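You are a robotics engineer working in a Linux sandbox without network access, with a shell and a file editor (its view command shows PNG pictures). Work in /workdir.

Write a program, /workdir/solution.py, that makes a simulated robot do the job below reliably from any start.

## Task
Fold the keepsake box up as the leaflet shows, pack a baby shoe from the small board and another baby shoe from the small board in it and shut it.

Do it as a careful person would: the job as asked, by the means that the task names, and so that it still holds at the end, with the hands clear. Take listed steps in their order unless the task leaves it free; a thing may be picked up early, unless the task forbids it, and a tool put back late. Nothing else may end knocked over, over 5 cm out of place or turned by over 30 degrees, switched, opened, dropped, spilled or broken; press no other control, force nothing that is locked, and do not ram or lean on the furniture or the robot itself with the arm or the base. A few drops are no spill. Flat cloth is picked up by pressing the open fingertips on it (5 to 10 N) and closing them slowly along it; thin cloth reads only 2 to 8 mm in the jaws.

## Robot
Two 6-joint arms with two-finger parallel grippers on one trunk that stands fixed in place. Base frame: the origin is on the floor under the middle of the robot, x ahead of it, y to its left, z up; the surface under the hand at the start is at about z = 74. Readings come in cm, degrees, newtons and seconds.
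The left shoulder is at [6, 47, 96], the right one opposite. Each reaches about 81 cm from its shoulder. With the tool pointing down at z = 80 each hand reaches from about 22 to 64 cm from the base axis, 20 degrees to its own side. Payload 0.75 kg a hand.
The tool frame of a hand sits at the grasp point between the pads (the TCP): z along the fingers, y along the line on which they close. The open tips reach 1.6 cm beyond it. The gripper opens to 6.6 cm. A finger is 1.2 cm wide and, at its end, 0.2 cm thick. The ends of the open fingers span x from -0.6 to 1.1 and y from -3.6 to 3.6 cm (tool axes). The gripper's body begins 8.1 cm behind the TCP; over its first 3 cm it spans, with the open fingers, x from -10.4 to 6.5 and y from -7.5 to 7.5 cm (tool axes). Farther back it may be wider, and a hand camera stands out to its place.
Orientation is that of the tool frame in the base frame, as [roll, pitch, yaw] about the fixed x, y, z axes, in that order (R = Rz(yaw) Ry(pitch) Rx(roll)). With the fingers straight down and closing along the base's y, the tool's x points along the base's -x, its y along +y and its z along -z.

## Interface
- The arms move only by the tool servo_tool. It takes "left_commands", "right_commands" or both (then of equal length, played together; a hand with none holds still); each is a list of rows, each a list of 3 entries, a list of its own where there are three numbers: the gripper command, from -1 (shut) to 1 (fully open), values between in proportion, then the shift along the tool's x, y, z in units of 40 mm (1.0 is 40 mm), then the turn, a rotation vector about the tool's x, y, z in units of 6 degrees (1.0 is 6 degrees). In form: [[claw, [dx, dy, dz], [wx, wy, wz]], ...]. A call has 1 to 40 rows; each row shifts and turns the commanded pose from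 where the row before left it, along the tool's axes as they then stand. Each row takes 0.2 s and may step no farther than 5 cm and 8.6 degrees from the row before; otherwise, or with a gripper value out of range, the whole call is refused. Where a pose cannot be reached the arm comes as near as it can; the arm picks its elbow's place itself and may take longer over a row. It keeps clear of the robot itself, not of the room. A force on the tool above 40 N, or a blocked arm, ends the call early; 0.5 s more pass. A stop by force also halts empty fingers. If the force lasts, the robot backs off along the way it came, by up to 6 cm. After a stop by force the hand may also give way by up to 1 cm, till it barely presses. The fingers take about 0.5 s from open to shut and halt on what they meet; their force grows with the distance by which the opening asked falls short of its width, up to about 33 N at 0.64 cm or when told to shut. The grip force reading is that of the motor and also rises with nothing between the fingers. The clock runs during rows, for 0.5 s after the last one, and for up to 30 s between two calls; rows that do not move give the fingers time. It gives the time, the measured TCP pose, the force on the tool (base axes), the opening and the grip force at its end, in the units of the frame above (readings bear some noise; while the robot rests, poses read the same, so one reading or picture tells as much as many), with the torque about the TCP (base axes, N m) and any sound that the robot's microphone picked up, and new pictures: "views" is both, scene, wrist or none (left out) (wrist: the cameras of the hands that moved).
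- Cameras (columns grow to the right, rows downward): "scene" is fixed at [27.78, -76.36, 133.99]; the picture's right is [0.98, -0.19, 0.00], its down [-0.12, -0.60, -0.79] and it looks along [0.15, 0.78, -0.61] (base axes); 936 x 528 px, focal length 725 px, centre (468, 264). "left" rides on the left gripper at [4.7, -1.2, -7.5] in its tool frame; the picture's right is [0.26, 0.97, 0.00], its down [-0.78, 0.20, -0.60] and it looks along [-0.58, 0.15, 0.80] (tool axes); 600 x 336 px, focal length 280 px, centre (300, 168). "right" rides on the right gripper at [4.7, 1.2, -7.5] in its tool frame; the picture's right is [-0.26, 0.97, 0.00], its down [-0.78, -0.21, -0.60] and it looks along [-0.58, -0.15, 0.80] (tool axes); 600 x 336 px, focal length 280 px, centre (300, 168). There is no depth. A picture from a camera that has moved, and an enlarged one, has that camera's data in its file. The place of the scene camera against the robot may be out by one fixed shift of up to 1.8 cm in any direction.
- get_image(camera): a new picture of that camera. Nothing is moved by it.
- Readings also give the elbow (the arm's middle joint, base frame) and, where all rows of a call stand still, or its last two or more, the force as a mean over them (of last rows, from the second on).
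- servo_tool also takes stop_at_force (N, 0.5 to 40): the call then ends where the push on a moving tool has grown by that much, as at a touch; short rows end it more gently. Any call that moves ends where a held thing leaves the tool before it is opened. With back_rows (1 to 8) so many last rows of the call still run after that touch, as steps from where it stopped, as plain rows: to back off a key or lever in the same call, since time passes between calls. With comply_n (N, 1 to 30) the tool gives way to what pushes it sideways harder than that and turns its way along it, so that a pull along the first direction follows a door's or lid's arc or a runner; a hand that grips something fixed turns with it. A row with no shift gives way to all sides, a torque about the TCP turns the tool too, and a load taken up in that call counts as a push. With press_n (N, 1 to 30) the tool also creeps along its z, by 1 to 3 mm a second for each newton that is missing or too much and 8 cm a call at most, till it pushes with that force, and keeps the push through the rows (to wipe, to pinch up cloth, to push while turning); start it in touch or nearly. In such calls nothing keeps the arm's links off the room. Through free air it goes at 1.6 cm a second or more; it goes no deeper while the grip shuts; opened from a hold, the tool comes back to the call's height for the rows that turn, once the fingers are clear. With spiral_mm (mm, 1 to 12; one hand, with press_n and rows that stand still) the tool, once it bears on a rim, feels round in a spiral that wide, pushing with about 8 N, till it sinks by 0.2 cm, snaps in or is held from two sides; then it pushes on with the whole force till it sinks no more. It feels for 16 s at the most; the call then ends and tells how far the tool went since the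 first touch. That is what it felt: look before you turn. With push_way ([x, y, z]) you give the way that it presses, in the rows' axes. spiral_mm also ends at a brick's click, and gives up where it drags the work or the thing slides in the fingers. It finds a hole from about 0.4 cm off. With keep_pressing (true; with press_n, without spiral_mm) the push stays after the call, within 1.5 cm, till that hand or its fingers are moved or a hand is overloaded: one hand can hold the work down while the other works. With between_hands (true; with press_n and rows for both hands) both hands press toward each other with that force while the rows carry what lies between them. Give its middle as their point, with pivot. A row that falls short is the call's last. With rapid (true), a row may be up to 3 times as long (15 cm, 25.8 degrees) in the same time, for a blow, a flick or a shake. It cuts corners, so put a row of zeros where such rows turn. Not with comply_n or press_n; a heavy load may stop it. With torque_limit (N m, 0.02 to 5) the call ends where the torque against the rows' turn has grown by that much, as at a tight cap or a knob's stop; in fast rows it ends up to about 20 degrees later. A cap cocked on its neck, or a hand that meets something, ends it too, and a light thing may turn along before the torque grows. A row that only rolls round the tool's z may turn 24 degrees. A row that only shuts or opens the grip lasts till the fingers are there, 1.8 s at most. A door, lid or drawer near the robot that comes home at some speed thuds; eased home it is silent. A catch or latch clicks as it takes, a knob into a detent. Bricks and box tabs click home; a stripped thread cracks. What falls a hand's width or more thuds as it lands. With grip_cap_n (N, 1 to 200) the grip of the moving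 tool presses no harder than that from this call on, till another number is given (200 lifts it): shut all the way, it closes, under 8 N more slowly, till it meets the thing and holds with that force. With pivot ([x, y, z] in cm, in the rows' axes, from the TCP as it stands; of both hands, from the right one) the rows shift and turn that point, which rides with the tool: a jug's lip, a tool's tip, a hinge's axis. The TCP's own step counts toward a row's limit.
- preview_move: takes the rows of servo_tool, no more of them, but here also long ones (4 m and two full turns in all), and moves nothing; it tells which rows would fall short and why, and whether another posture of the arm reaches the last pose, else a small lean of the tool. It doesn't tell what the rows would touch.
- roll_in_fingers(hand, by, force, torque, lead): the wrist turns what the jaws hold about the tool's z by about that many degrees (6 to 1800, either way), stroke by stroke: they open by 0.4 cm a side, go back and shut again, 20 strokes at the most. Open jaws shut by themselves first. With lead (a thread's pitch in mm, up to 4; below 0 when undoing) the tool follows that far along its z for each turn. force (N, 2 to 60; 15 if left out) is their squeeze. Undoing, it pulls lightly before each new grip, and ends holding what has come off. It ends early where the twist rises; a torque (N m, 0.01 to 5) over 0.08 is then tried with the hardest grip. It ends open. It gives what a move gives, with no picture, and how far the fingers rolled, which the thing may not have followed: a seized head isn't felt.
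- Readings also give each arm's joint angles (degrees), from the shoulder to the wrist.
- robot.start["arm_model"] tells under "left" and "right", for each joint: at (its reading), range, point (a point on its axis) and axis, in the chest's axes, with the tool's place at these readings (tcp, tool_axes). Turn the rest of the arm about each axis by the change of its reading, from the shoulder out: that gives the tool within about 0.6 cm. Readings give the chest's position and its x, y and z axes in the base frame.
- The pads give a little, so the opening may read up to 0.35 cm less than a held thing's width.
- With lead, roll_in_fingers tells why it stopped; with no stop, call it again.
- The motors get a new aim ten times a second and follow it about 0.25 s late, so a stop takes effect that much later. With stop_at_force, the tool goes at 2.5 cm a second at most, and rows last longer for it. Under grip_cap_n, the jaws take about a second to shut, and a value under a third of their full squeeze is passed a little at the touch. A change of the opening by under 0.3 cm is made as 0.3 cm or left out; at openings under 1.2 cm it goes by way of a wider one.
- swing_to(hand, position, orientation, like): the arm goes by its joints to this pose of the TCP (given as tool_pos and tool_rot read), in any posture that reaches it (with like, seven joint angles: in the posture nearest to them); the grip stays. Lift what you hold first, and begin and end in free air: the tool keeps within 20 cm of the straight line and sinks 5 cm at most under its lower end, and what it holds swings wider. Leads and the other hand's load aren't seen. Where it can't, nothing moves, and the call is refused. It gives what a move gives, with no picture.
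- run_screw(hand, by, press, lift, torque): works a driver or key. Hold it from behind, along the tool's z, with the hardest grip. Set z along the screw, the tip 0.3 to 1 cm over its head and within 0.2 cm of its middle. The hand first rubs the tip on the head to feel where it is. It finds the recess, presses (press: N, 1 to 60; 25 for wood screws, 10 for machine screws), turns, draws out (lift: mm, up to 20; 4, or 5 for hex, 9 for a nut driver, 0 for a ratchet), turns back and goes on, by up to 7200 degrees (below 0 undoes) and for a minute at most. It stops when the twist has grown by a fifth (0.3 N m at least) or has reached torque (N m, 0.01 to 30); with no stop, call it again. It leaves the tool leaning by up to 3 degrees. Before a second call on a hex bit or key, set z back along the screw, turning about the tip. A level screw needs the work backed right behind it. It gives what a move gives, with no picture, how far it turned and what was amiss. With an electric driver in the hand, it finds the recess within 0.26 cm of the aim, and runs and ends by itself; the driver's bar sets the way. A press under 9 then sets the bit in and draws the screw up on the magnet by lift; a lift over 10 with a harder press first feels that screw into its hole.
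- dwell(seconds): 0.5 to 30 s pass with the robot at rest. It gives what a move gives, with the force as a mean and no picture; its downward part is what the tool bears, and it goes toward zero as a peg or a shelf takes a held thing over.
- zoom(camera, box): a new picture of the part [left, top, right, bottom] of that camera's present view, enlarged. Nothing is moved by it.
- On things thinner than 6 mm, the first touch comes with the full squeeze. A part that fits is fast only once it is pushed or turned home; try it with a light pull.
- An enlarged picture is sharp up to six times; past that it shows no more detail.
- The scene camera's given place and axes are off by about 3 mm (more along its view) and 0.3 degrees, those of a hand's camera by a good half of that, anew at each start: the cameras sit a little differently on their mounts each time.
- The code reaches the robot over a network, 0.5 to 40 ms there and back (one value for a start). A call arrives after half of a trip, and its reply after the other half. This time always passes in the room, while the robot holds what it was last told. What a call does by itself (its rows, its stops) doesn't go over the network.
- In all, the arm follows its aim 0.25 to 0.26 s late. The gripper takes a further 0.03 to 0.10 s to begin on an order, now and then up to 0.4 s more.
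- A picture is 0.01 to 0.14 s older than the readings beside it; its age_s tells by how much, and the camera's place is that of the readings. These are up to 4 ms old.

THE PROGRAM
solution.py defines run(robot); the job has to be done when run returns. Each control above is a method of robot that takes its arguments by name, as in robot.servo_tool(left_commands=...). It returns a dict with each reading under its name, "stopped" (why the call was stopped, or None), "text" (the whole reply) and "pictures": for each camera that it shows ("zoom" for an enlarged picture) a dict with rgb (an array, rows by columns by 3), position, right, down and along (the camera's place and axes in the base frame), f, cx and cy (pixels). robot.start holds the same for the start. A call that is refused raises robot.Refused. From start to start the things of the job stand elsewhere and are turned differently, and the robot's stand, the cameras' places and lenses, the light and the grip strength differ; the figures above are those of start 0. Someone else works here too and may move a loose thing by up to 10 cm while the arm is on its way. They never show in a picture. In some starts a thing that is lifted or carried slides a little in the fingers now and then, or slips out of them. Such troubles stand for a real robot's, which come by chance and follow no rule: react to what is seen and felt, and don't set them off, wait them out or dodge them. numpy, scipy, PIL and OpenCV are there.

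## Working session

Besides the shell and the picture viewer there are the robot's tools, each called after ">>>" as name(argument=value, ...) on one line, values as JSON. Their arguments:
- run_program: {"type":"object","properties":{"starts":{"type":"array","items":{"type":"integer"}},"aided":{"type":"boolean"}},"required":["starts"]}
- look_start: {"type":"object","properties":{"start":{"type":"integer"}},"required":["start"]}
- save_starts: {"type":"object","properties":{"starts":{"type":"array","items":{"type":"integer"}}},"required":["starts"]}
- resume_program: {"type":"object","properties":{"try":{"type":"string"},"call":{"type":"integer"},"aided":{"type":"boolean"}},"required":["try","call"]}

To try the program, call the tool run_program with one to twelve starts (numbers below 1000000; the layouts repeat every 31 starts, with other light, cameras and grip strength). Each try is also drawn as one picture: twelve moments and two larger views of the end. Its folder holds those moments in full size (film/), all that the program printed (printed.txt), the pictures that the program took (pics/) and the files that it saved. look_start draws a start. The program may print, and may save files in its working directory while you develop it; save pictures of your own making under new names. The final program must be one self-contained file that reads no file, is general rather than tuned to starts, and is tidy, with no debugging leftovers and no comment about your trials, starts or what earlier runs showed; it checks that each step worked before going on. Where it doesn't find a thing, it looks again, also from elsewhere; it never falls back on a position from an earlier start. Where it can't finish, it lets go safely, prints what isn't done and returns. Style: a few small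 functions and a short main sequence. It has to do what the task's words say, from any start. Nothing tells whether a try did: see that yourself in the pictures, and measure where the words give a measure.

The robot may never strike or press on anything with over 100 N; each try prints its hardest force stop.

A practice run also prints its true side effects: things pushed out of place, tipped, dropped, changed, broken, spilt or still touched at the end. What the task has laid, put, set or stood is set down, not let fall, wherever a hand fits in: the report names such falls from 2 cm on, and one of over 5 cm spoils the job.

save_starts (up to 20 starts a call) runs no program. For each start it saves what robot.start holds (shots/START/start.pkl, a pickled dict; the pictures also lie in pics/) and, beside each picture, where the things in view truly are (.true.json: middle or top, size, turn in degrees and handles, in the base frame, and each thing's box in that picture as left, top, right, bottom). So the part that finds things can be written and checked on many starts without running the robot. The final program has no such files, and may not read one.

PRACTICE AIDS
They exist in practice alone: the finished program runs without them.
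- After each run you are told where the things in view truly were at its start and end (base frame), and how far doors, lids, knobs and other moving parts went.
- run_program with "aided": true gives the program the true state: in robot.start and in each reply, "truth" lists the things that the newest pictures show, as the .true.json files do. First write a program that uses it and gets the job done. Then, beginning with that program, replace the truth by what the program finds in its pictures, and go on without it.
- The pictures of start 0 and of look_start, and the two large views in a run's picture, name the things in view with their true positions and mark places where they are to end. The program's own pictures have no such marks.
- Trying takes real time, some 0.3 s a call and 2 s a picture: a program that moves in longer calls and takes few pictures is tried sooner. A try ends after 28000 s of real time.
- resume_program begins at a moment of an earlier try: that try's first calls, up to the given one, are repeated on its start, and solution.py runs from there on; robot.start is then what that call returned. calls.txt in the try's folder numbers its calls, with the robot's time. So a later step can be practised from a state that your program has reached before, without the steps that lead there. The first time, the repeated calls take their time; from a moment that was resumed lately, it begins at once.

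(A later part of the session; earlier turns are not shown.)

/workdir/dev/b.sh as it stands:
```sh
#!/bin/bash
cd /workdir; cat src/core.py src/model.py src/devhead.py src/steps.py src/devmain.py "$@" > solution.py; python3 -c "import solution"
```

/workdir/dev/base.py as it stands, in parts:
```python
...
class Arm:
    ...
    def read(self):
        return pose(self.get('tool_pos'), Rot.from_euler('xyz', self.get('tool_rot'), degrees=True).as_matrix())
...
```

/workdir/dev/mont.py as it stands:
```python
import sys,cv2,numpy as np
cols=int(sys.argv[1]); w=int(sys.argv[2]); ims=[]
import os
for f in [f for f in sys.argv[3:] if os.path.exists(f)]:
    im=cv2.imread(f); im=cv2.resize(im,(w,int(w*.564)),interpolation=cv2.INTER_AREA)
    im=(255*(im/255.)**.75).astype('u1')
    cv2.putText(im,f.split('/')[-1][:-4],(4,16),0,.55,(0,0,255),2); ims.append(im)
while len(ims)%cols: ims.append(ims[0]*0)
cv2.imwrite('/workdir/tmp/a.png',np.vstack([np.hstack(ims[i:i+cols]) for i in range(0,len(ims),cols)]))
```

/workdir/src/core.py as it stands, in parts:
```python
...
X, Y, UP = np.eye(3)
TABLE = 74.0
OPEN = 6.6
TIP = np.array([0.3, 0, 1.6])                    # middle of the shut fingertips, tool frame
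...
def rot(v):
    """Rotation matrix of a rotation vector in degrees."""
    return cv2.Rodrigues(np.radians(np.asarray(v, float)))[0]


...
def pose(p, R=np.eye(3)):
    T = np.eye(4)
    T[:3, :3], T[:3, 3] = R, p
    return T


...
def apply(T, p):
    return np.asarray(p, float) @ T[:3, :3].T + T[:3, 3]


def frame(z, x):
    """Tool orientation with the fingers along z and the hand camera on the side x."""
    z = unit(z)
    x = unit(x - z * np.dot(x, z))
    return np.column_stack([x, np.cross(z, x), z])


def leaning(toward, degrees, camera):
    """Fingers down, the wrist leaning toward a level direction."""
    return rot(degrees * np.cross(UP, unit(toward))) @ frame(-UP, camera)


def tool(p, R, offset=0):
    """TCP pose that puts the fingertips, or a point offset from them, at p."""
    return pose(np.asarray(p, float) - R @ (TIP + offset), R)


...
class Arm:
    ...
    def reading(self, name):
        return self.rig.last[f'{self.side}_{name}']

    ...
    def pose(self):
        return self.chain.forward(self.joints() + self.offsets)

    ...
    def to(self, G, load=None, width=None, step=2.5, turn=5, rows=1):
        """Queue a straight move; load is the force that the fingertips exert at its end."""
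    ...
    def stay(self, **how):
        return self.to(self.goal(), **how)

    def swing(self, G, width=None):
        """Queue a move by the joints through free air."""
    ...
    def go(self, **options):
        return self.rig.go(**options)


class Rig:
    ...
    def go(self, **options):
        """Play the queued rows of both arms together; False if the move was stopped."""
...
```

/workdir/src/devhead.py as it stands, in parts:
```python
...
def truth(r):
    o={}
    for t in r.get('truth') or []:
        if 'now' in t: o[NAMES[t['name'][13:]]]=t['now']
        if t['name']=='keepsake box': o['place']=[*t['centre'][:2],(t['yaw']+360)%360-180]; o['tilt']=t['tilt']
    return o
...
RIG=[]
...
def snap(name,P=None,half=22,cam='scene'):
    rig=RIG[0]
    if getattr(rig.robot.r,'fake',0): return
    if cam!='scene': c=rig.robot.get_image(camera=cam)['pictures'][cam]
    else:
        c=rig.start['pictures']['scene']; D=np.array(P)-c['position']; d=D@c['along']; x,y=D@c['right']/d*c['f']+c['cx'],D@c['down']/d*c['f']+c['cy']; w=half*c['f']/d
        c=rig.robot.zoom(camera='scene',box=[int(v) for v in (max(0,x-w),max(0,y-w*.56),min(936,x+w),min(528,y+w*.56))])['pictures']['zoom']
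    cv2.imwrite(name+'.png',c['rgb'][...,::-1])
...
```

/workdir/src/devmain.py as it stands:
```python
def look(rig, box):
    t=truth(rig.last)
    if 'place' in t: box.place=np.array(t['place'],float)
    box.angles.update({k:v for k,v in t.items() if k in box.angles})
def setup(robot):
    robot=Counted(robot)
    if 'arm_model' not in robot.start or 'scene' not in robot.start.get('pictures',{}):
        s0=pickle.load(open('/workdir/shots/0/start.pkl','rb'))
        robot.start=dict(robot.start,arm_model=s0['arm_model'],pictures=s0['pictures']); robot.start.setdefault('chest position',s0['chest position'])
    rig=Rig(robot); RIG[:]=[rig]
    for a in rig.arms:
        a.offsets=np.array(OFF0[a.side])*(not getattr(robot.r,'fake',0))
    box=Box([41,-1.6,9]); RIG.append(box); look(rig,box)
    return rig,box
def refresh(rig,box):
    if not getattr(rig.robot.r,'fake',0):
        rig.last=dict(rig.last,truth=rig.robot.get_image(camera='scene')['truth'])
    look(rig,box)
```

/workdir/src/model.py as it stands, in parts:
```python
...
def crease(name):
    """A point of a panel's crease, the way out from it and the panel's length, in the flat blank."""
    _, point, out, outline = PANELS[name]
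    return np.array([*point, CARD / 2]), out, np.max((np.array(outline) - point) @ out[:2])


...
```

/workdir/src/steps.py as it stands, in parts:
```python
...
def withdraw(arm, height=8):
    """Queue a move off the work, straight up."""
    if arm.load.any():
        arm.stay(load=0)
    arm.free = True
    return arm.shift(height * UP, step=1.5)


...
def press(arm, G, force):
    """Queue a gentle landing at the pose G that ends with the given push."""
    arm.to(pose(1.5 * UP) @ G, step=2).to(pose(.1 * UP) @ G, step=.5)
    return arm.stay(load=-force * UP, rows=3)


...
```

```bash
cd /workdir; head -16 runs/022_start0/printed.txt | cut -c1-150
```

```text
#10 slid  top=1 [35.8, -9.0, 8.0]
#17 slid  top=1 [35.8, -9.6, 5.0]
#23 slid  top=1 [35.7, -9.6, 4.0]
#27 down [11.4 -5.   0.5] F[ 0.3 -1.8  5.9] w6.57  [35.8, -9.7, 4.0]
#28 edge [10.7 -5.   0.5] F[9.6 1.5 8. ] w6.61  [35.8, -9.7, 4.0]
#29 roll [10.2 -4.8  0.5] F[ 5.2  2.1 -0.1] w6.61  [35.7, -9.6, 4.0]
#30 yaw [10.2 -4.1  0.8] F[ 9.1  2.  -1.7] w6.61  [35.7, -9.6, 4.0]
#31 arc15 [ 8.8 -3.3  1.5] F[ 0.6  0.9 -1. ] w6.61 top=1 [35.6, -9.6, 3.0]
#32 arc30 [ 8.  -3.5  2.7] F[ 3.8  1.5 -1.8] w6.61 top=1 [35.6, -9.6, 3.0]
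#33 arc45 [ 7.3 -3.6  3.8] F[ 2.1  1.3 -0.9] w6.61 top=1 [35.6, -9.6, 3.0]
#34 arc58 [ 6.5 -3.8  4.3] F[ 2.9  2.5 -0.5] w6.61 top=1 [35.6, -9.6, 3.0]
#35 arc72 [ 5.1 -3.9  4.1] F[ 3.5  2.2 -1.5] w6.61 top=1 [35.6, -9.6, 3.0]
#36 arc90 [ 3.6 -3.9  3.1] F[ 3.1  1.5 -1.1] w6.61 top=1 [35.6, -9.6, 3.0]
#41 clamp [ 8.2 -0.1  2.1] F[ 3.9  3.5 -1.8] w0.0  [35.7, -9.7, 3.0]
#42 peak121 [7. 0. 2.] F[ 1.7  2.3 -2. ] w0.0  [35.7, -9.7, 3.0]
#43 rest [ 8.2  0.  10.1] F[ 1.2  0.3 -1.8] w3.0  [35.7, -9.7, 3.0]
```

```bash
cd /workdir; cat > src/x2.py <<'E'
def ang(name): 
    return truth(RIG[0].last).get(name,-99)
def trial(box,arm,name,lean,along,yaw0=22,tilt0=8,roll1=27,roll0=0,push=6,down=2,yaw=10,tilt=14,cycles=2,camera=-1,pic=None):
    point,out,span=crease(name); B=box.frame()
    hinge=apply(B,(point+along*lean)*[1,1,0]); out,lean=B[:3,:3]@out,B[:3,:3]@lean
    upright=frame(-UP,camera*lean)
    def hand(p,tilt,roll,yaw=0,side=0):
        R=rot(yaw*np.cross(lean,out))@rot(tilt*np.cross(UP,out))@rot(roll*np.cross(UP,lean))@upright
        low=upright.T@(OPEN/2*out+.5*np.sign(roll)*lean)
        G=tool(p,R,upright.T@(OPEN/2*out))
        return pose((p[2]-apply(G,TIP+low)[2])*UP)@G
    edge=hinge+span*out; s=''
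    G=hand(edge+1*out,tilt0,0,yaw0)
    arm.swing(pose(3*UP)@G,OPEN).go()
    press(arm,G,down).go()
    L=-down*UP-push*out
    arm.to(hand(edge+.2*out,tilt0,0,yaw0),load=-down*UP-2*out,step=.3).stay(load=L,rows=3).go(); s+=f'e{ang(name):.1f} '
    y=yaw0; t=tilt0; ins=0
    for c in range(cycles):
        arm.to(hand(edge-ins*out,t,roll1,y),turn=3).go(); s+=f'| roll{ang(name):.1f} '
        if pic and c==0: snap(pic+'a',edge,3)
        t=tilt; y=-yaw; ins+=.15
        arm.to(hand(edge-ins*out,t,roll1,y),turn=3).go(); s+=f'B{ang(name):.1f} '
        arm.to(hand(edge-ins*out,t,roll0,y),turn=3).go(); s+=f'back{ang(name):.1f} '
        y=yaw; ins+=.15
        arm.to(hand(edge-ins*out,t,roll0,y),turn=3).go(); s+=f'A{ang(name):.1f} '
    if pic: snap(pic+'b',edge,3)
    s+=f" F{np.array(arm.reading('ft_force'))}"
    arm.to(hand(edge+1*out,t,0,0),load=0,step=.5); withdraw(arm,3).go()
    print(s,f'end{ang(name):.1f}',truth(RIG[0].last)['place']); look(RIG[0],box)
def run(robot):
    print(list(robot.start), list(robot.start.get('pictures',{})))
    rig,box=setup(robot); left,right=rig.arms
    for kw in (dict(pic='p'),dict(),dict(push=4),dict(push=8),dict(down=5),dict(yaw0=35),dict(tilt0=3,yaw0=15),dict(yaw=5),dict(yaw=15,tilt=20),dict(roll0=-10)):
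        print(kw,end=' '); trial(box,right,'far wall',-Y,5,**kw)
E
dev/b.sh src/x2.py
```

```text
(no output)
```

>>> resume_program(try="runs/022_start0", call=25, aided=true)

```text
start 0: the program ran to its end; ended at 351 s after 120 calls; force stops 0; side effects: keepsake is still touched; picture: runs/023_start0/film.png
truly, at the start (base frame, cm): keepsake box middle [41.0, -1.6, 74.1], turned -171.0 degrees; baby shoe middle [44.2, 27.9, 76.2], turned -68.0 degrees; keepsake box inside top [41.0, -1.8, 74.3], turned -171.0 degrees; baby shoe middle [30.9, 23.5, 76.2], turned -73.0 degrees; keepsake box right side middle [30.2, -3.4, 74.1], turned to -0.0 degrees (shut 90.0, open 0.0); keepsake box right back ear middle [32.0, -14.0, 74.1], turned to 0.0 degrees (shut 90.0, open 0.0); keepsake box back wall middle [42.8, -12.4, 74.1], turned to -0.0 degrees (shut 90.0, open 0.0); keepsake box right front ear middle [28.5, 7.2, 74.1], turned to -0.0 degrees (shut 90.0, open 0.0); keepsake box right lid wing middle [34.9, -24.6, 74.1], turned to 0.0 degrees (shut 90.0, open 0.0); keepsake box lid middle [44.5, -22.6, 74.1], turned to 0.0 degrees (shut 90.0, open 0.0); keepsake box front wall middle [39.2, 9.2, 74.1], turned to -0.0 degrees (shut 90.0, open 0.0); keepsake box left side middle [51.8, 0.2, 74.1], turned to -0.0 degrees (shut 90.0, open 0.0); keepsake box left back ear middle [53.5, -10.4, 74.1], turned to 0.0 degrees (shut 90.0, open 0.0); keepsake box wall top middle [38.7, 12.2, 74.1], turned to -0.0 degrees (shut 90.0, open 0.0); small board middle [37.5, 25.8, 74.2], turned -71.0 degrees; keepsake box inner wall middle [38.2, 15.2, 74.1], turned to -0.0 degrees (shut 90.0, open 0.0)
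truly, at the end (base frame, cm): keepsake box middle [34.1, -10.1, 74.1], turned 175.0 degrees; baby shoe middle [44.2, 27.9, 76.2], turned -68.0 degrees; keepsake box inside top [34.1, -10.2, 74.3], turned 175.0 degrees; baby shoe middle [30.9, 23.5, 76.2], turned -73.0 degrees; keepsake box left side middle [45.0, -11.0, 74.2], turned to 0.8 degrees (shut 90.0, open 0.0); keepsake box left back ear middle [44.0, -21.8, 74.2], turned to 0.1 degrees (shut 90.0, open 0.0); keepsake box front wall middle [35.1, 0.8, 74.2], turned to 0.0 degrees (shut 90.0, open 0.0); keepsake box wall top middle [35.4, 3.9, 74.2], turned to 0.8 degrees (shut 90.0, open 0.0); keepsake box right side middle [23.2, -9.1, 74.2], turned to 0.1 degrees (shut 90.0, open 0.0); keepsake box left front ear middle [45.9, -0.3, 74.2], turned to 0.1 degrees (shut 90.0, open 0.0); keepsake box back wall middle [33.2, -21.0, 74.1], turned to 0.0 degrees (shut 90.0, open 0.0); keepsake box right front ear middle [24.2, 1.6, 74.2], turned to 0.0 degrees (shut 90.0, open 0.0); keepsake box inner wall middle [35.6, 6.9, 74.2], turned to -0.0 degrees (shut 90.0, open 0.0); keepsake box right back ear middle [22.3, -19.8, 74.2], turned to 0.0 degrees (shut 90.0, open 0.0); keepsake box left lid wing middle [42.0, -32.5, 74.2], turned to 0.1 degrees (shut 90.0, open 0.0); keepsake box lid middle [32.2, -31.3, 74.1], turned to -0.0 degrees (shut 90.0, open 0.0)
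truly, parts that move: keepsake box right side turns from 90 (shut) to 0 (open) degrees: -0 at the start, -0 to 0.1 on the way, 0.1 at the end; keepsake box right back ear turns from 90 (shut) to 0 (open) degrees: 0 at the start, 0 to 0 on the way, 0 at the end; keepsake box back wall turns from 90 (shut) to 0 (open) degrees: -0 at the start, -0.2 to -0 on the way, 0 at the end; keepsake box right front ear turns from 90 (shut) to 0 (open) degrees: -0 at the start, -0 to 0.1 on the way, 0 at the end; keepsake box right lid wing turns from 90 (shut) to 0 (open) degrees: 0 at the start, 0 to 0.1 on the way, 0.1 at the end; keepsake box lid turns from 90 (shut) to 0 (open) degrees: 0 at the start, 0 to 0.1 on the way, -0 at the end; keepsake box front wall turns from 90 (shut) to 0 (open) degrees: -0 at the start, -0.1 to 0.1 on the way, 0 at the end; keepsake box left side turns from 90 (shut) to 0 (open) degrees: -0 at the start, -0 to 12.3 on the way, 0.8 at the end
['stopped', 'text', 't', 'left_tool_pos', 'left_tool_rot', 'left_ft_force', 'left_wrist_torque', 'left_grip_width', 'left_grasp_force', 'left_joint angles', 'left_elbow', 'right_tool_pos', 'right_tool_rot', 'right_ft_force', 'right_wrist_torque', 'right_grip_width', 'right_grasp_force', 'right_joint angles', 'right_elbow', "left joints allow a turn about the tool's z of", 'chest position', 'chest axes', 'truth', 'pictures', 'arm_model'] []
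{'pic': 'p'} e0.1 | roll0.0 B0.1 back0.0 A0.0 | roll0.0 B0.0 back0.0 A0.1  F[4.5 0.6 3.9] end0.0 [35.4, -9.7, 2.0]
{} e0.0 | roll0.0 B0.0 back-0.0 A-0.0 | roll-0.0 B-0.0 back-0.0 A-0.0  F[-1.7 -3.3  5. ] end0.0 [35.3, -9.7, 2.0]
{'push': 4} e0.0 | roll0.0 B0.0 back0.0 A-0.0 | roll-0.0 B0.0 back-0.0 A-0.0  F[-1.8 -1.8  5.2] end0.0 [35.3, -9.7, 2.0]
{'push': 8} e0.0 | roll0.0 B-0.0 back-0.0 A-0.0 | roll-0.0 B0.0 back-0.0 A-0.0  F[ 0.  -1.5  6.8] end0.0 [35.2, -9.7, 2.0]
{'down': 5} e0.0 | roll5.2 B0.1 back0.0 A0.1 | roll0.0 B0.0 back0.0 A0.1  F[ 4.  -0.9  1.7] end0.1 [34.9, -9.8, 0.0]
{'yaw0': 35} e0.0 | roll0.0 B0.0 back-0.0 A-0.0 | roll0.0 B0.0 back-0.0 A-0.0  F[-3.2 -2.6  6.4] end0.0 [34.8, -9.9, -1.0]
{'tilt0': 3, 'yaw0': 15} e0.0 | roll7.0 B5.6 back5.8 A5.8 | roll10.9 B10.6 back10.9 A11.2  F[ 4.5 -2.1  1.4] end1.1 [34.6, -9.9, -2.0]
{'yaw': 5} e1.0 | roll9.1 B6.4 back6.8 A6.8 | roll11.4 B11.4 back11.0 A11.1  F[ 1.3 -3.8 -0.3] end1.0 [34.5, -10.0, -3.0]
{'yaw': 15, 'tilt': 20} e0.9 | roll8.0 B6.1 back6.3 A6.3 | roll11.1 B10.7 back11.0 A11.2  F[ 0.4 -3.7  1.7] end1.1 [34.3, -10.0, -4.0]
{'roll0': -10} e1.0 | roll8.0 B6.1 back7.3 A6.7 | roll11.7 B11.6 back12.3 A10.7  F[10.5  4.  -1.6] end0.8 [34.1, -10.1, -5.0]
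```

```bash
cd /workdir; python3 dev/mont.py 2 600 runs/023_start0/pa.png runs/023_start0/pb.png; cat dev/geom.py | head -60
```

```text
import numpy as np, itertools
def boxpts(x,y,z): return np.array(list(itertools.product(x,y,z)),float)
def parts(w,side='right'):
    """convex parts of a hand in its tool frame"""
    s=1 if side=='right' else -1; out={}
    for f in (1,-1):
        out[f'finger{f}']=np.vstack([boxpts((-.2,.8),(f*w/2,f*(w/2+.25)),(1.6,)),boxpts((-2.4,3.0),(f*(w/2+.5),f*(w/2+2.9)),(-4.1,-8.1))])
    out['rail']=boxpts((-2,2),(-7.5,7.5),(-8.1,-10.6))
    out['body']=boxpts((-2.5,2.5),(-3,3),(-10.6,-21))
    out['cam']=boxpts((3.4,6.5),(s*1.2-1.3,s*1.2+1.3),(-7.2,-10.2))
    out['mount']=boxpts((-10.4,-2),(-2.3,2.3),(-8.3,-14))
    return outTraceback (most recent call last):
  File "/workdir/dev/mont.py", line 9, in <module>
    cv2.imwrite('/workdir/tmp/a.png',np.vstack([np.hstack(ims[i:i+cols]) for i in range(0,len(ims),cols)]))
                                     ~~~~~~~~~^^^^^^^^^^^^^^^^^^^^^^^^^^^^^^^^^^^^^^^^^^^^^^^^^^^^^^^^^^^^
    return _nx.concatenate(arrs, 0, dtype=dtype, casting=casting)
           ~~~~~~~~~~~~~~~^^^^^^^^^^^^^^^^^^^^^^^^^^^^^^^^^^^^^^^
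ValueError: need at least one array to concatenate
```

View /workdir/tmp/a.png

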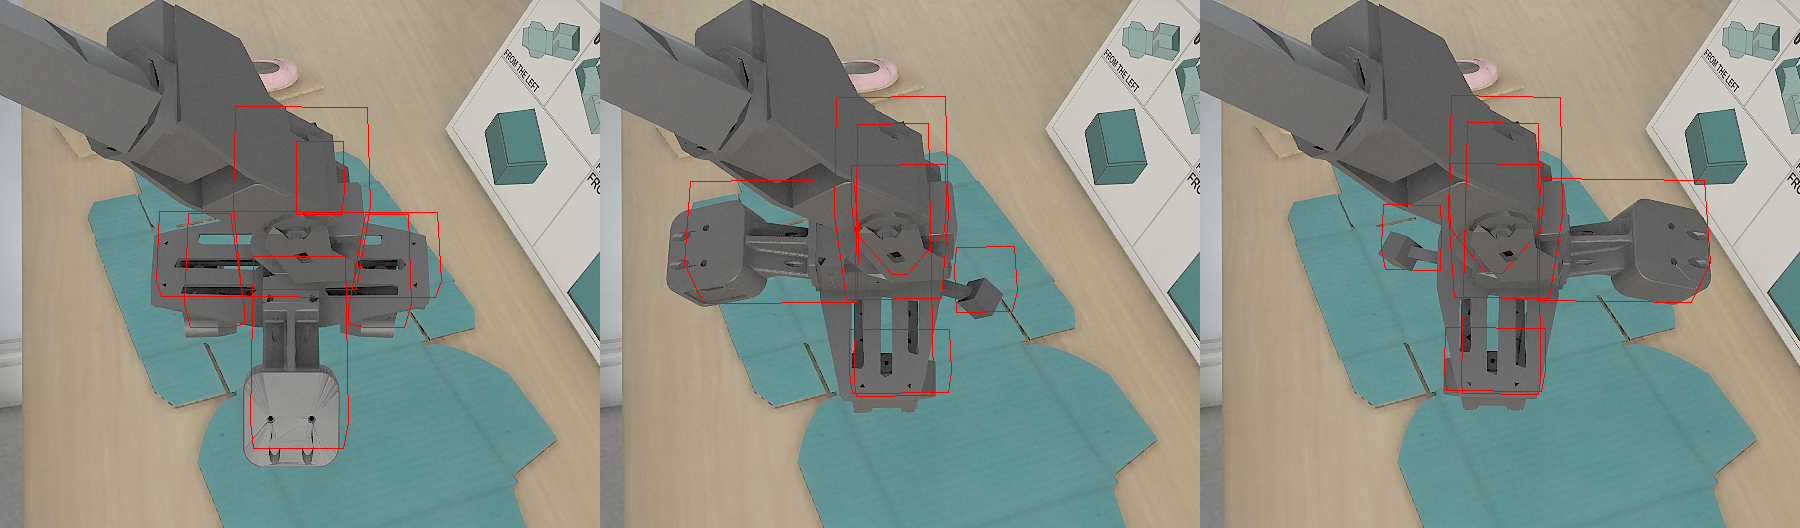

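```bash
cd /workdir; ls runs/023_start0 runs/023_start0/pics | head -30; cat dev/mont.py
```

```text
runs/023_start0:
calls.txt
film
film.png
printed.txt
solution.py
import sys,cv2,numpy as np
cols=int(sys.argv[1]); w=int(sys.argv[2]); ims=[]
import os
for f in [f for f in sys.argv[3:] if os.path.exists(f)]:
    im=cv2.imread(f); im=cv2.resize(im,(w,int(w*.564)),interpolation=cv2.INTER_AREA)
    im=(255*(im/255.)**.75).astype('u1')
    cv2.putText(im,f.split('/')[-1][:-4],(4,16),0,.55,(0,0,255),2); ims.append(im)
while len(ims)%cols: ims.append(ims[0]*0)
cv2.imwrite('/workdir/tmp/a.png',np.vstack([np.hstack(ims[i:i+cols]) for i in range(0,len(ims),cols)]))ls: cannot access 'runs/023_start0/pics': No such file or directory
```

```bash
cd /workdir; sed -i "s/getattr(rig.robot.r,'fake',0)/(getattr(rig.robot.r,'fake',0)==1)/; s/getattr(robot.r,'fake',0)/(getattr(robot.r,'fake',0)==1)/" src/devhead.py src/devmain.py; grep -n fake src/*.py | cut -c1-150
python3 - <<'E'
s=open('/workdir/src/x2.py').read()
a=s.index('def run')
s=s[:a]+'''def run(robot):
    rig,box=setup(robot); left,right=rig.arms
    def flatten():
        G=tool(apply(box.frame(),[12.5,-5,.3]),leaning(-Y,10,Y)); right.swing(pose(3*UP)@G,0).go(); press(right,G,4).go(); withdraw(right,3).go()
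    for kw in (dict(pic='p'),dict(tilt0=3,yaw0=15,pic='q'),dict(tilt0=0,yaw0=15),dict(tilt0=3,yaw0=25),dict(tilt0=3,yaw0=8),dict(tilt0=8,yaw0=15),dict(tilt0=3,yaw0=15,push=4),dict(tilt0=3,yaw0=15,down=5),dict(tilt0=3,yaw0=15,down=0.1)):
        print(kw,end=' '); trial(box,right,'far wall',-Y,5,**kw)
        if ang('far wall')>.2: flatten()
'''
open('/workdir/src/x2.py','w').write(s)
E
dev/b.sh src/x2.py
```

```text
src/devhead.py:20:    if (getattr(rig.robot.r,'fake',0)==1): return
src/devmain.py:12:        a.offsets=np.array(OFF0[a.side])*(not (getattr(robot.r,'fake',0)==1))
src/devmain.py:16:    if not (getattr(rig.robot.r,'fake',0)==1):
```

>>> resume_program(try="runs/022_start0", call=25, aided=true)

```text
start 0: the program ran to its end; ended at 363 s after 139 calls; force stops 0; side effects: keepsake is still touched; picture: runs/024_start0/film.png
truly, at the start (base frame, cm): keepsake box middle [41.0, -1.6, 74.1], turned -171.0 degrees; baby shoe middle [44.2, 27.9, 76.2], turned -68.0 degrees; keepsake box inside top [41.0, -1.8, 74.3], turned -171.0 degrees; baby shoe middle [30.9, 23.5, 76.2], turned -73.0 degrees; keepsake box right side middle [30.2, -3.4, 74.1], turned to -0.0 degrees (shut 90.0, open 0.0); keepsake box right back ear middle [32.0, -14.0, 74.1], turned to 0.0 degrees (shut 90.0, open 0.0); keepsake box back wall middle [42.8, -12.4, 74.1], turned to -0.0 degrees (shut 90.0, open 0.0); keepsake box right front ear middle [28.5, 7.2, 74.1], turned to -0.0 degrees (shut 90.0, open 0.0); keepsake box right lid wing middle [34.9, -24.6, 74.1], turned to 0.0 degrees (shut 90.0, open 0.0); keepsake box lid middle [44.5, -22.6, 74.1], turned to 0.0 degrees (shut 90.0, open 0.0); keepsake box front wall middle [39.2, 9.2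, 74.1], turned to -0.0 degrees (shut 90.0, open 0.0); keepsake box left side middle [51.8, 0.2, 74.1], turned to -0.0 degrees (shut 90.0, open 0.0); keepsake box left back ear middle [53.5, -10.4, 74.1], turned to 0.0 degrees (shut 90.0, open 0.0); keepsake box wall top middle [38.7, 12.2, 74.1], turned to -0.0 degrees (shut 90.0, open 0.0); small board middle [37.5, 25.8, 74.2], turned -71.0 degrees; keepsake box inner wall middle [38.2, 15.2, 74.1], turned to -0.0 degrees (shut 90.0, open 0.0)
truly, at the end (base frame, cm): keepsake box middle [34.0, -10.1, 74.1], turned 174.0 degrees; keepsake box inside top [34.0, -10.2, 74.3], turned 174.0 degrees; baby shoe middle [30.9, 23.5, 76.2], turned -73.0 degrees; keepsake box left back ear middle [43.8, -21.8, 74.2], turned to 0.2 degrees (shut 90.0, open 0.0); keepsake box left side middle [44.9, -11.1, 74.1], turned to 0.0 degrees (shut 90.0, open 0.0); keepsake box front wall middle [35.1, 0.8, 74.2], turned to 0.0 degrees (shut 90.0, open 0.0); keepsake box wall top middle [35.4, 3.9, 74.2], turned to 0.8 degrees (shut 90.0, open 0.0); keepsake box right side middle [23.2, -9.0, 74.2], turned to 0.1 degrees (shut 90.0, open 0.0); keepsake box left front ear middle [46.0, -0.4, 74.2], turned to 0.0 degrees (shut 90.0, open 0.0); keepsake box back wall middle [33.0, -20.9, 74.1], turned to 0.0 degrees (shut 90.0, open 0.0); keepsake box right front ear middle [24.3, 1.7, 74.2], turned to 0.0 degrees (shut 90.0, open 0.0); keepsake box inner wall middle [35.7, 6.9, 74.2], turned to -0.0 degrees (shut 90.0, open 0.0); keepsake box left lid wing middle [41.7, -32.6, 74.2], turned to 0.1 degrees (shut 90.0, open 0.0); keepsake box right back ear middle [22.1, -19.7, 74.2], turned to 0.1 degrees (shut 90.0, open 0.0); keepsake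 box lid middle [32.0, -31.3, 74.2], turned to -0.0 degrees (shut 90.0, open 0.0); keepsake box right lid wing middle [22.1, -30.7, 74.2], turned to 0.1 degrees (shut 90.0, open 0.0)
truly, parts that move: keepsake box right side turns from 90 (shut) to 0 (open) degrees: -0 at the start, -0 to 0.1 on the way, 0.1 at the end; keepsake box right back ear turns from 90 (shut) to 0 (open) degrees: 0 at the start, 0 to 0.1 on the way, 0.1 at the end; keepsake box back wall turns from 90 (shut) to 0 (open) degrees: -0 at the start, -0 to 0.1 on the way, 0 at the end; keepsake box right front ear turns from 90 (shut) to 0 (open) degrees: -0 at the start, -0 to 0.1 on the way, 0 at the end; keepsake box right lid wing turns from 90 (shut) to 0 (open) degrees: 0 at the start, 0 to 0.1 on the way, 0.1 at the end; keepsake box lid turns from 90 (shut) to 0 (open) degrees: 0 at the start, -0.1 to 0 on the way, -0 at the end; keepsake box front wall turns from 90 (shut) to 0 (open) degrees: -0 at the start, -0 to 0.1 on the way, 0 at the end; keepsake box left side turns from 90 (shut) to 0 (open) degrees: -0 at the start, -0 to 2.3 on the way, 0 at the end
{'pic': 'p'} e0.1 | roll0.0 B0.1 back0.0 A0.0 | roll2.1 B1.5 back1.5 A1.4  F[ 0.9 -1.6  6.6] end1.3 [35.5, -9.7, 3.0]
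{'tilt0': 3, 'yaw0': 15, 'pic': 'q'} e0.0 | roll0.0 B0.2 back0.2 A0.2 | roll2.2 B1.6 back1.6 A1.6  F[ 4.7 -0.9  7.1] end1.3 [35.3, -9.7, 2.0]
{'tilt0': 0, 'yaw0': 15} e0.1 | roll0.1 B0.3 back0.2 A0.1 | roll2.2 B1.4 back1.4 A1.1  F[ 3.  -1.8  6.4] end1.2 [35.0, -9.8, 0.0]
{'tilt0': 3, 'yaw0': 25} e0.0 | roll0.0 B0.2 back0.1 A0.1 | roll2.1 B1.5 back1.5 A1.5  F[ 1.9 -1.5  5.4] end1.3 [34.7, -9.9, -1.0]
{'tilt0': 3, 'yaw0': 8} e0.0 | roll0.0 B0.3 back0.2 A0.1 | roll2.2 B1.8 back1.9 A1.4  F[ 3.9 -1.5  5.9] end1.3 [34.5, -9.9, -2.0]
{'tilt0': 8, 'yaw0': 15} e0.0 | roll-0.0 B0.1 back0.1 A0.1 | roll2.2 B1.8 back1.8 A1.8  F[ 2.2 -3.5  5.1] end1.3 [34.4, -10.0, -3.0]
{'tilt0': 3, 'yaw0': 15, 'push': 4} e0.0 | roll0.0 B0.2 back0.1 A0.0 | roll2.0 B1.3 back1.3 A1.3  F[ 1.6 -2.   2.5] end1.4 [34.3, -10.0, -4.0]
{'tilt0': 3, 'yaw0': 15, 'down': 5} e0.0 | roll-0.0 B0.2 back0.1 A0.0 | roll2.3 B1.7 back1.8 A1.2  F[ 3.5 -2.   7. ] end1.3 [34.2, -10.0, -5.0]
{'tilt0': 3, 'yaw0': 15, 'down': 0.1} e0.0 | roll-0.0 B0.2 back0.2 A0.2 | roll2.2 B1.5 back1.5 A1.5  F[ 3.4 -2.2  4.5] end1.3 [34.0, -10.1, -6.0]
```

```bash
cd /workdir; python3 dev/mont.py 2 600 runs/024_start0/{pa,pb,qa,qb}.png
```

```text
(no output)
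```

View /workdir/tmp/a.png

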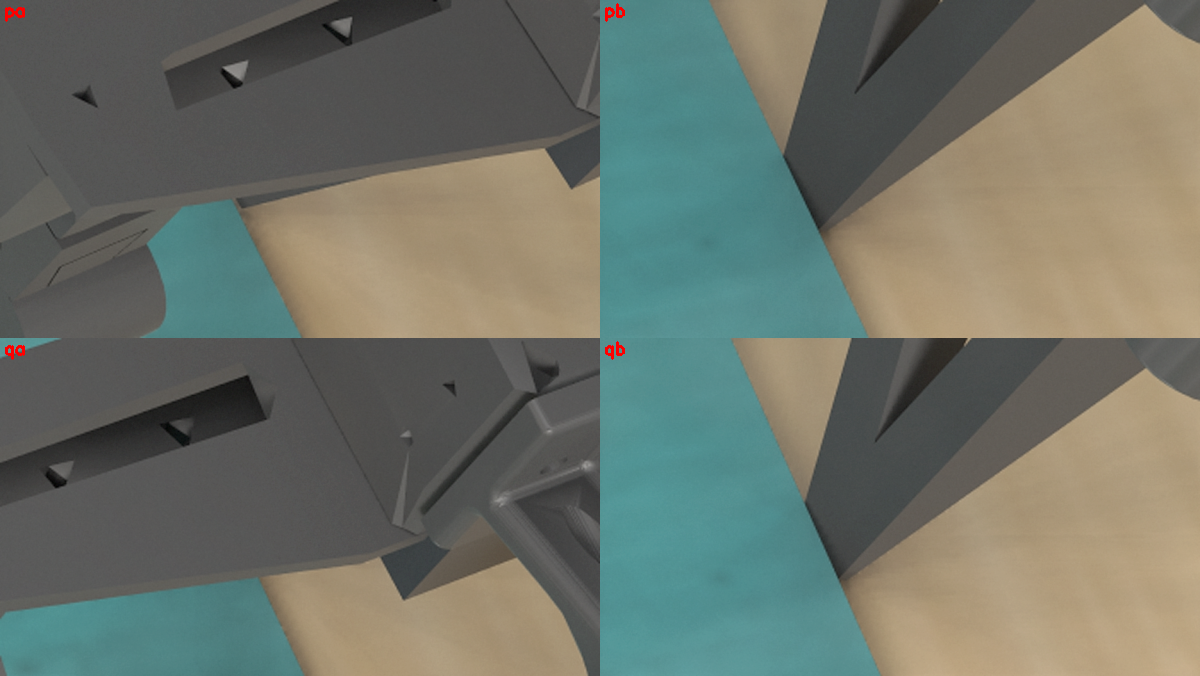

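```bash
cd /workdir; cat > src/x2.py <<'E'
def ang(name): 
    return truth(RIG[0].last).get(name,-99)
def trial(box,arm,name,lean,along,path,push=6,camera=-1,air=0,gain=.7,verbose=0):
    point,out,span=crease(name); B=box.frame()
    hinge=apply(B,(point+along*lean)*[1,1,0]); out,lean=B[:3,:3]@out,B[:3,:3]@lean
    upright=frame(-UP,camera*lean); hinge=hinge+air*UP
    mid=upright.T@(OPEN/2*out); half=upright.T@(.5*lean)
    def low(T): return min(apply(T,TIP+mid+half)[2],apply(T,TIP+mid-half)[2])
    def hand(p,tilt,roll,yaw):
        R=rot(yaw*np.cross(lean,out))@rot(tilt*np.cross(UP,out))@rot(roll*np.cross(UP,lean))@upright
        G=tool(p,R,mid)
        return pose((p[2]-low(G))*UP)@G
    edge=hinge+span*out; s=''
    _,t,r,y=path[0]
    G=hand(edge+1*out,t,r,y)
    arm.swing(pose(3*UP)@G,OPEN).go()
    press(arm,G,1.5*(not air)).go(); z0=low(arm.pose()); s+=f'z0={z0-TABLE:.2f} '
    edge[2]=z0; arm.free=False
    arm.to(hand(edge+.1*out,t,r,y),load=-2*out*(not air),step=.3).stay(load=-push*out*(not air),rows=3).go()
    lead=0; prev=np.array(path[0],float)
    for P in path:
        P=np.array(P,float); n=int(max(np.abs(P-prev)/[.2,6,5,12]))+1
        for k in range(1,n+1):
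            h,t,r,y=prev+(P-prev)*k/n
            arm.to(hand(edge+(h+lead)*UP-out*(h+.3)**2/11,t,r,y),turn=3,rows=2).go()
            T=arm.pose(); z=low(T)-z0; lead+=gain*(h-z)
            if verbose or k==n: s+=f'[{h:.2f} z{z:.2f} r{(apply(T,TIP+mid)-edge)@out:.2f} a{ang(name)*.096:.2f}]'+('\n' if verbose and k==n else '')
        prev=P
    s+=f" lead{lead:.2f} F{np.array(arm.reading('ft_force'))}"
    arm.to(hand(edge+1*out+h*UP,t,r,y),load=0,step=.5); withdraw(arm,3).go()
    print(s,f'end{ang(name):.1f}',truth(RIG[0].last)['place']); look(RIG[0],box)
def run(robot):
    rig,box=setup(robot); left,right=rig.arms
    def flatten():
        G=tool(apply(box.frame(),[12.5,-3,.3]),leaning(-Y,15,Y)); right.swing(pose(3*UP)@G,0).go(); press(right,G,4).go(); withdraw(right,3).go()
    P1=[(0,8,0,20),(.15,8,0,20),(.2,8,27,20),(.2,18,27,-8),(1.4,18,27,-8)]
    P2=[(0,15,3,0),(1.6,15,3,0)]
    P3=[(0,8,0,20),(.15,8,0,20),(.2,8,27,20),(.2,15,27,-10),(.2,15,3,-10),(.2,15,3,12),(.2,15,27,12),(.2,15,27,0),(.8,15,27,0)]
    trial(box,right,'far wall',-Y,2,P3,air=2,gain=0,verbose=1)
    for P,kw in ((P1,dict(verbose=1)),(P2,dict(verbose=1)),(P3,dict(verbose=1)),(P1,dict(push=8)),(P2,dict(push=9,verbose=1))):
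        print(kw); trial(box,right,'far wall',-Y,2,P,**kw)
        if ang('far wall')>.2: flatten()
E
dev/b.sh src/x2.py
```

```text
(no output)
```

>>> resume_program(try="runs/022_start0", call=25, aided=true)

```text
start 0: the program ran to its end; ended at 270 s after 151 calls; force stops 0; side effects: keepsake is still touched; picture: runs/025_start0/film.png
truly, at the start (base frame, cm): keepsake box middle [41.0, -1.6, 74.1], turned -171.0 degrees; baby shoe middle [44.2, 27.9, 76.2], turned -68.0 degrees; keepsake box inside top [41.0, -1.8, 74.3], turned -171.0 degrees; baby shoe middle [30.9, 23.5, 76.2], turned -73.0 degrees; keepsake box right side middle [30.2, -3.4, 74.1], turned to -0.0 degrees (shut 90.0, open 0.0); keepsake box right back ear middle [32.0, -14.0, 74.1], turned to 0.0 degrees (shut 90.0, open 0.0); keepsake box back wall middle [42.8, -12.4, 74.1], turned to -0.0 degrees (shut 90.0, open 0.0); keepsake box right front ear middle [28.5, 7.2, 74.1], turned to -0.0 degrees (shut 90.0, open 0.0); keepsake box right lid wing middle [34.9, -24.6, 74.1], turned to 0.0 degrees (shut 90.0, open 0.0); keepsake box lid middle [44.5, -22.6, 74.1], turned to 0.0 degrees (shut 90.0, open 0.0); keepsake box front wall middle [39.2, 9.2, 74.1], turned to -0.0 degrees (shut 90.0, open 0.0); keepsake box left side middle [51.8, 0.2, 74.1], turned to -0.0 degrees (shut 90.0, open 0.0); keepsake box left back ear middle [53.5, -10.4, 74.1], turned to 0.0 degrees (shut 90.0, open 0.0); keepsake box wall top middle [38.7, 12.2, 74.1], turned to -0.0 degrees (shut 90.0, open 0.0); small board middle [37.5, 25.8, 74.2], turned -71.0 degrees; keepsake box inner wall middle [38.2, 15.2, 74.1], turned to -0.0 degrees (shut 90.0, open 0.0)
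truly, at the end (base frame, cm): keepsake box middle [34.8, -9.9, 74.1], turned -180.0 degrees; keepsake box inside top [34.8, -10.1, 74.3], turned -180.0 degrees; baby shoe middle [30.9, 23.5, 76.2], turned -73.0 degrees; keepsake box left side middle [45.7, -9.9, 74.4], turned to 5.0 degrees (shut 90.0, open 0.0); keepsake box left back ear middle [45.7, -20.6, 74.4], turned to 0.1 degrees (shut 90.0, open 0.0); keepsake box front wall middle [34.8, 1.0, 74.2], turned to 0.0 degrees (shut 90.0, open 0.0); keepsake box wall top middle [34.8, 4.1, 74.2], turned to 0.9 degrees (shut 90.0, open 0.0); keepsake box right side middle [23.9, -9.9, 74.2], turned to 0.1 degrees (shut 90.0, open 0.0); keepsake box left front ear middle [45.7, 0.9, 74.4], turned to 0.1 degrees (shut 90.0, open 0.0); keepsake box back wall middle [34.8, -20.8, 74.1], turned to 0.0 degrees (shut 90.0, open 0.0); keepsake box right front ear middle [23.9, 0.8, 74.2], turned to 0.1 degrees (shut 90.0, open 0.0); keepsake box inner wall middle [34.7, 7.1, 74.2], turned to -0.0 degrees (shut 90.0, open 0.0); keepsake box right back ear middle [23.9, -20.7, 74.2], turned to 0.0 degrees (shut 90.0, open 0.0); keepsake box left lid wing middle [44.7, -31.5, 74.2], turned to 0.2 degrees (shut 90.0, open 0.0); keepsake box lid middle [34.9, -31.2, 74.2], turned to -0.0 degrees (shut 90.0, open 0.0); keepsake box leaflet middle [72.5, -4.8, 87.3], turned -88.0 degrees
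truly, parts that move: keepsake box right side turns from 90 (shut) to 0 (open) degrees: -0 at the start, -0 to 0.1 on the way, 0.1 at the end; keepsake box right back ear turns from 90 (shut) to 0 (open) degrees: 0 at the start, 0 to 0 on the way, 0 at the end; keepsake box back wall turns from 90 (shut) to 0 (open) degrees: -0 at the start, -0 to -0 on the way, 0 at the end; keepsake box right front ear turns from 90 (shut) to 0 (open) degrees: -0 at the start, -0 to 0.1 on the way, 0.1 at the end; keepsake box right lid wing turns from 90 (shut) to 0 (open) degrees: 0 at the start, 0 to 0.1 on the way, 0.1 at the end; keepsake box lid turns from 90 (shut) to 0 (open) degrees: 0 at the start, 0 to 0 on the way, -0 at the end; keepsake box front wall turns from 90 (shut) to 0 (open) degrees: -0 at the start, -0 to -0 on the way, 0 at the end; keepsake box left side turns from 90 (shut) to 0 (open) degrees: -0 at the start, -0 to 23.3 on the way, 5 at the end
0.03 r-0.04 a0.01][0.20 z0.00 r-0.09 a0.01][0.20 z-0.02 r-0.10 a0.01][0.20 z-0.09 r-0.18 a0.01][0.20 z-0.12 r-0.11 a0.01]
[0.20 z-0.04 r-0.09 a0.01][0.20 z0.00 r-0.12 a0.01]
[0.35 z0.12 r-0.28 a0.01][0.50 z0.25 r-0.30 a0.01][0.65 z0.35 r-0.36 a0.01][0.80 z0.51 r-0.42 a0.01]
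 lead0.00 F[ 3.   2.  -2.6] end0.1 [35.7, -9.7, 4.0]
{'verbose': 1}
z0=0.14 [0.00 z0.00 r0.15 a0.01]
[0.15 z0.01 r0.12 a0.01]
[0.16 z0.02 r0.07 a0.10][0.17 z0.03 r0.03 a0.18][0.17 z0.08 r-0.01 a0.33][0.18 z0.15 r-0.03 a0.43][0.19 z0.24 r-0.04 a0.63][0.20 z0.31 r-0.10 a0.79]
[0.20 z0.09 r-0.18 a0.53][0.20 z0.09 r-0.26 a0.52][0.20 z0.13 r-0.22 a0.58]
[0.40 z0.43 r-0.36 a0.85][0.60 z0.43 r-0.42 a0.88][0.80 z0.60 r-0.43 a1.03][1.00 z0.83 r-0.51 a1.29][1.20 z1.13 r-0.57 a1.58][1.40 z1.36 r-0.67 a1.81]
 lead0.90 F[ 8.5  1.7 -4.4] end3.3 [35.4, -9.7, 3.0]
{'verbose': 1}
z0=0.17 [0.00 z0.01 r-0.10 a0.26]
[0.18 z0.03 r-0.11 a0.26][0.36 z0.10 r-0.14 a0.34][0.53 z0.37 r-0.18 a0.59][0.71 z0.61 r-0.20 a0.86][0.89 z0.81 r-0.22 a1.06][1.07 z0.96 r-0.27 a1.21][1.24 z1.24 r-0.38 a1.48][1.42 z1.32 r-0.41 a1.57][1.60 z1.55 r-0.52 a1.80]
 lead0.70 F[10.5  3.6 -3.9] end3.3 [35.3, -9.8, 2.0]
{'verbose': 1}
z0=0.14 [0.00 z0.02 r0.08 a0.30]
[0.15 z0.03 r0.06 a0.31]
[0.16 z0.00 r0.04 a0.39][0.17 z0.08 r0.02 a0.56][0.17 z0.16 r-0.03 a0.69][0.18 z0.22 r-0.06 a0.85][0.19 z0.25 r-0.10 a0.97][0.20 z0.17 r-0.13 a0.96]
[0.20 z0.06 r-0.20 a0.84][0.20 z0.11 r-0.28 a0.86][0.20 z0.21 r-0.22 a1.00]
[0.20 z0.30 r-0.27 a1.10][0.20 z0.19 r-0.30 a1.06][0.20 z0.16 r-0.30 a1.04][0.20 z0.09 r-0.32 a1.01][0.20 z0.14 r-0.37 a1.06]
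[0.20 z0.17 r-0.43 a1.04][0.20 z0.23 r-0.33 a1.08]
[0.20 z0.08 r-0.36 a0.98][0.20 z0.13 r-0.42 a1.13][0.20 z0.19 r-0.48 a1.27][0.20 z0.20 r-0.51 a1.36][0.20 z0.17 r-0.57 a1.38]
[0.20 z0.25 r-0.66 a1.47][0.20 z0.23 r-0.68 a1.46]
[0.35 z0.37 r-0.73 a1.59][0.50 z0.44 r-0.76 a1.67][0.65 z0.51 r-0.80 a1.75][0.80 z0.65 r-0.87 a1.89]
 lead0.77 F[ 8.5  2.3 -5. ] end6.4 [35.1, -9.8, 1.0]
{'push': 8}
z0=0.17 [0.00 z-0.03 r0.05 a0.36][0.15 z0.17 r0.02 a0.54][0.20 z0.25 r-0.20 a1.10][0.20 z0.21 r-0.36 a1.05][1.40 z1.33 r-0.88 a2.24] lead0.68 F[ 9.   1.3 -3.5] end7.5 [34.9, -9.9, 1.0]
{'push': 9, 'verbose': 1}
z0=0.17 [0.00 z0.02 r-0.26 a0.49]
[0.18 z0.04 r-0.30 a0.49][0.36 z0.19 r-0.30 a0.66][0.53 z0.45 r-0.33 a0.92][0.71 z0.73 r-0.41 a1.21][0.89 z0.80 r-0.43 a1.29][1.07 z1.04 r-0.46 a1.54][1.24 z1.21 r-0.52 a1.69][1.42 z1.40 r-0.62 a1.91][1.60 z1.48 r-0.66 a1.98]
 lead0.45 F[10.6  2.7 -1.6] end7.0 [34.8, -9.9, 0.0]
```

```bash
cd /workdir; head -c 2200 $(ls -d runs/* | tail -1)/printed.txt
```

```text
z0=1.86 [0.00 z-0.37 r-0.03 a0.01]
[0.15 z-0.29 r-0.26 a0.01]
[0.16 z-0.08 r-0.03 a0.01][0.17 z-0.12 r-0.05 a0.01][0.17 z-0.11 r-0.17 a0.01][0.18 z-0.02 r-0.09 a0.01][0.19 z-0.05 r-0.18 a0.01][0.20 z-0.16 r-0.20 a0.01]
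[0.20 z-0.06 r-0.08 a0.01][0.20 z0.03 r-0.12 a0.01][0.20 z0.05 r-0.12 a0.01]
[0.20 z0.33 r-0.01 a0.01][0.20 z0.30 r-0.07 a0.01][0.20 z0.44 r-0.08 a0.01][0.20 z0.35 r-0.02 a0.01][0.20 z0.37 r-0.09 a0.01]
[0.20 z0.34 r-0.02 a0.01][0.20 z0.31 r-0.05 a0.01]
[0.20 z-0.03 r-0.04 a0.01][0.20 z0.00 r-0.09 a0.01][0.20 z-0.02 r-0.10 a0.01][0.20 z-0.09 r-0.18 a0.01][0.20 z-0.12 r-0.11 a0.01]
[0.20 z-0.04 r-0.09 a0.01][0.20 z0.00 r-0.12 a0.01]
[0.35 z0.12 r-0.28 a0.01][0.50 z0.25 r-0.30 a0.01][0.65 z0.35 r-0.36 a0.01][0.80 z0.51 r-0.42 a0.01]
 lead0.00 F[ 3.   2.  -2.6] end0.1 [35.7, -9.7, 4.0]
{'verbose': 1}
z0=0.14 [0.00 z0.00 r0.15 a0.01]
[0.15 z0.01 r0.12 a0.01]
[0.16 z0.02 r0.07 a0.10][0.17 z0.03 r0.03 a0.18][0.17 z0.08 r-0.01 a0.33][0.18 z0.15 r-0.03 a0.43][0.19 z0.24 r-0.04 a0.63][0.20 z0.31 r-0.10 a0.79]
[0.20 z0.09 r-0.18 a0.53][0.20 z0.09 r-0.26 a0.52][0.20 z0.13 r-0.22 a0.58]
[0.40 z0.43 r-0.36 a0.85][0.60 z0.43 r-0.42 a0.88][0.80 z0.60 r-0.43 a1.03][1.00 z0.83 r-0.51 a1.29][1.20 z1.13 r-0.57 a1.58][1.40 z1.36 r-0.67 a1.81]
 lead0.90 F[ 8.5  1.7 -4.4] end3.3 [35.4, -9.7, 3.0]
{'verbose': 1}
z0=0.17 [0.00 z0.01 r-0.10 a0.26]
[0.18 z0.03 r-0.11 a0.26][0.36 z0.10 r-0.14 a0.34][0.53 z0.37 r-0.18 a0.59][0.71 z0.61 r-0.20 a0.86][0.89 z0.81 r-0.22 a1.06][1.07 z0.96 r-0.27 a1.21][1.24 z1.24 r-0.38 a1.48][1.42 z1.32 r-0.41 a1.57][1.60 z1.55 r-0.52 a1.80]
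 lead0.70 F[10.5  3.6 -3.9] end3.3 [35.3, -9.8, 2.0]
{'verbose': 1}
z0=0.14 [0.00 z0.02 r0.08 a0.30]
[0.15 z0.03 r0.06 a0.31]
[0.16 z0.00 r0.04 a0.39][0.17 z0.08 r0.02 a0.56][0.17 z0.16 r-0.03 a0.69][0.18 z0.22 r-0.06 a0.85][0.19 z0.25 r-0.10 a0.97][0.20 z0.17 r-0.13 a0.96]
[0.20 z0.06 r-0.20 a0.84][0.20 z0.11 r-0.28 a0.86][0.20 z0.21 r-0.22 a1.00]
[0.20 z0.30 r-0.27 a1.10][0.20 z0.19 r-0.30 a1.06][0.20 z0.16 r-0.30 a1.04][0.20 z0.09 r-0.32 a1.01][0.20 z0.14 r-0.37 a1.06]
[0.20 z0.17 r-0.43 a1.04][0.20 z0.23 r-0.33 a1.08]
[0.20 z0.08 r-0.36 a0.98][0.20 z0.13 r-0.42 a1.13][0.20 z0.19 r-0.48 a1.27][0.20 z0.20
```

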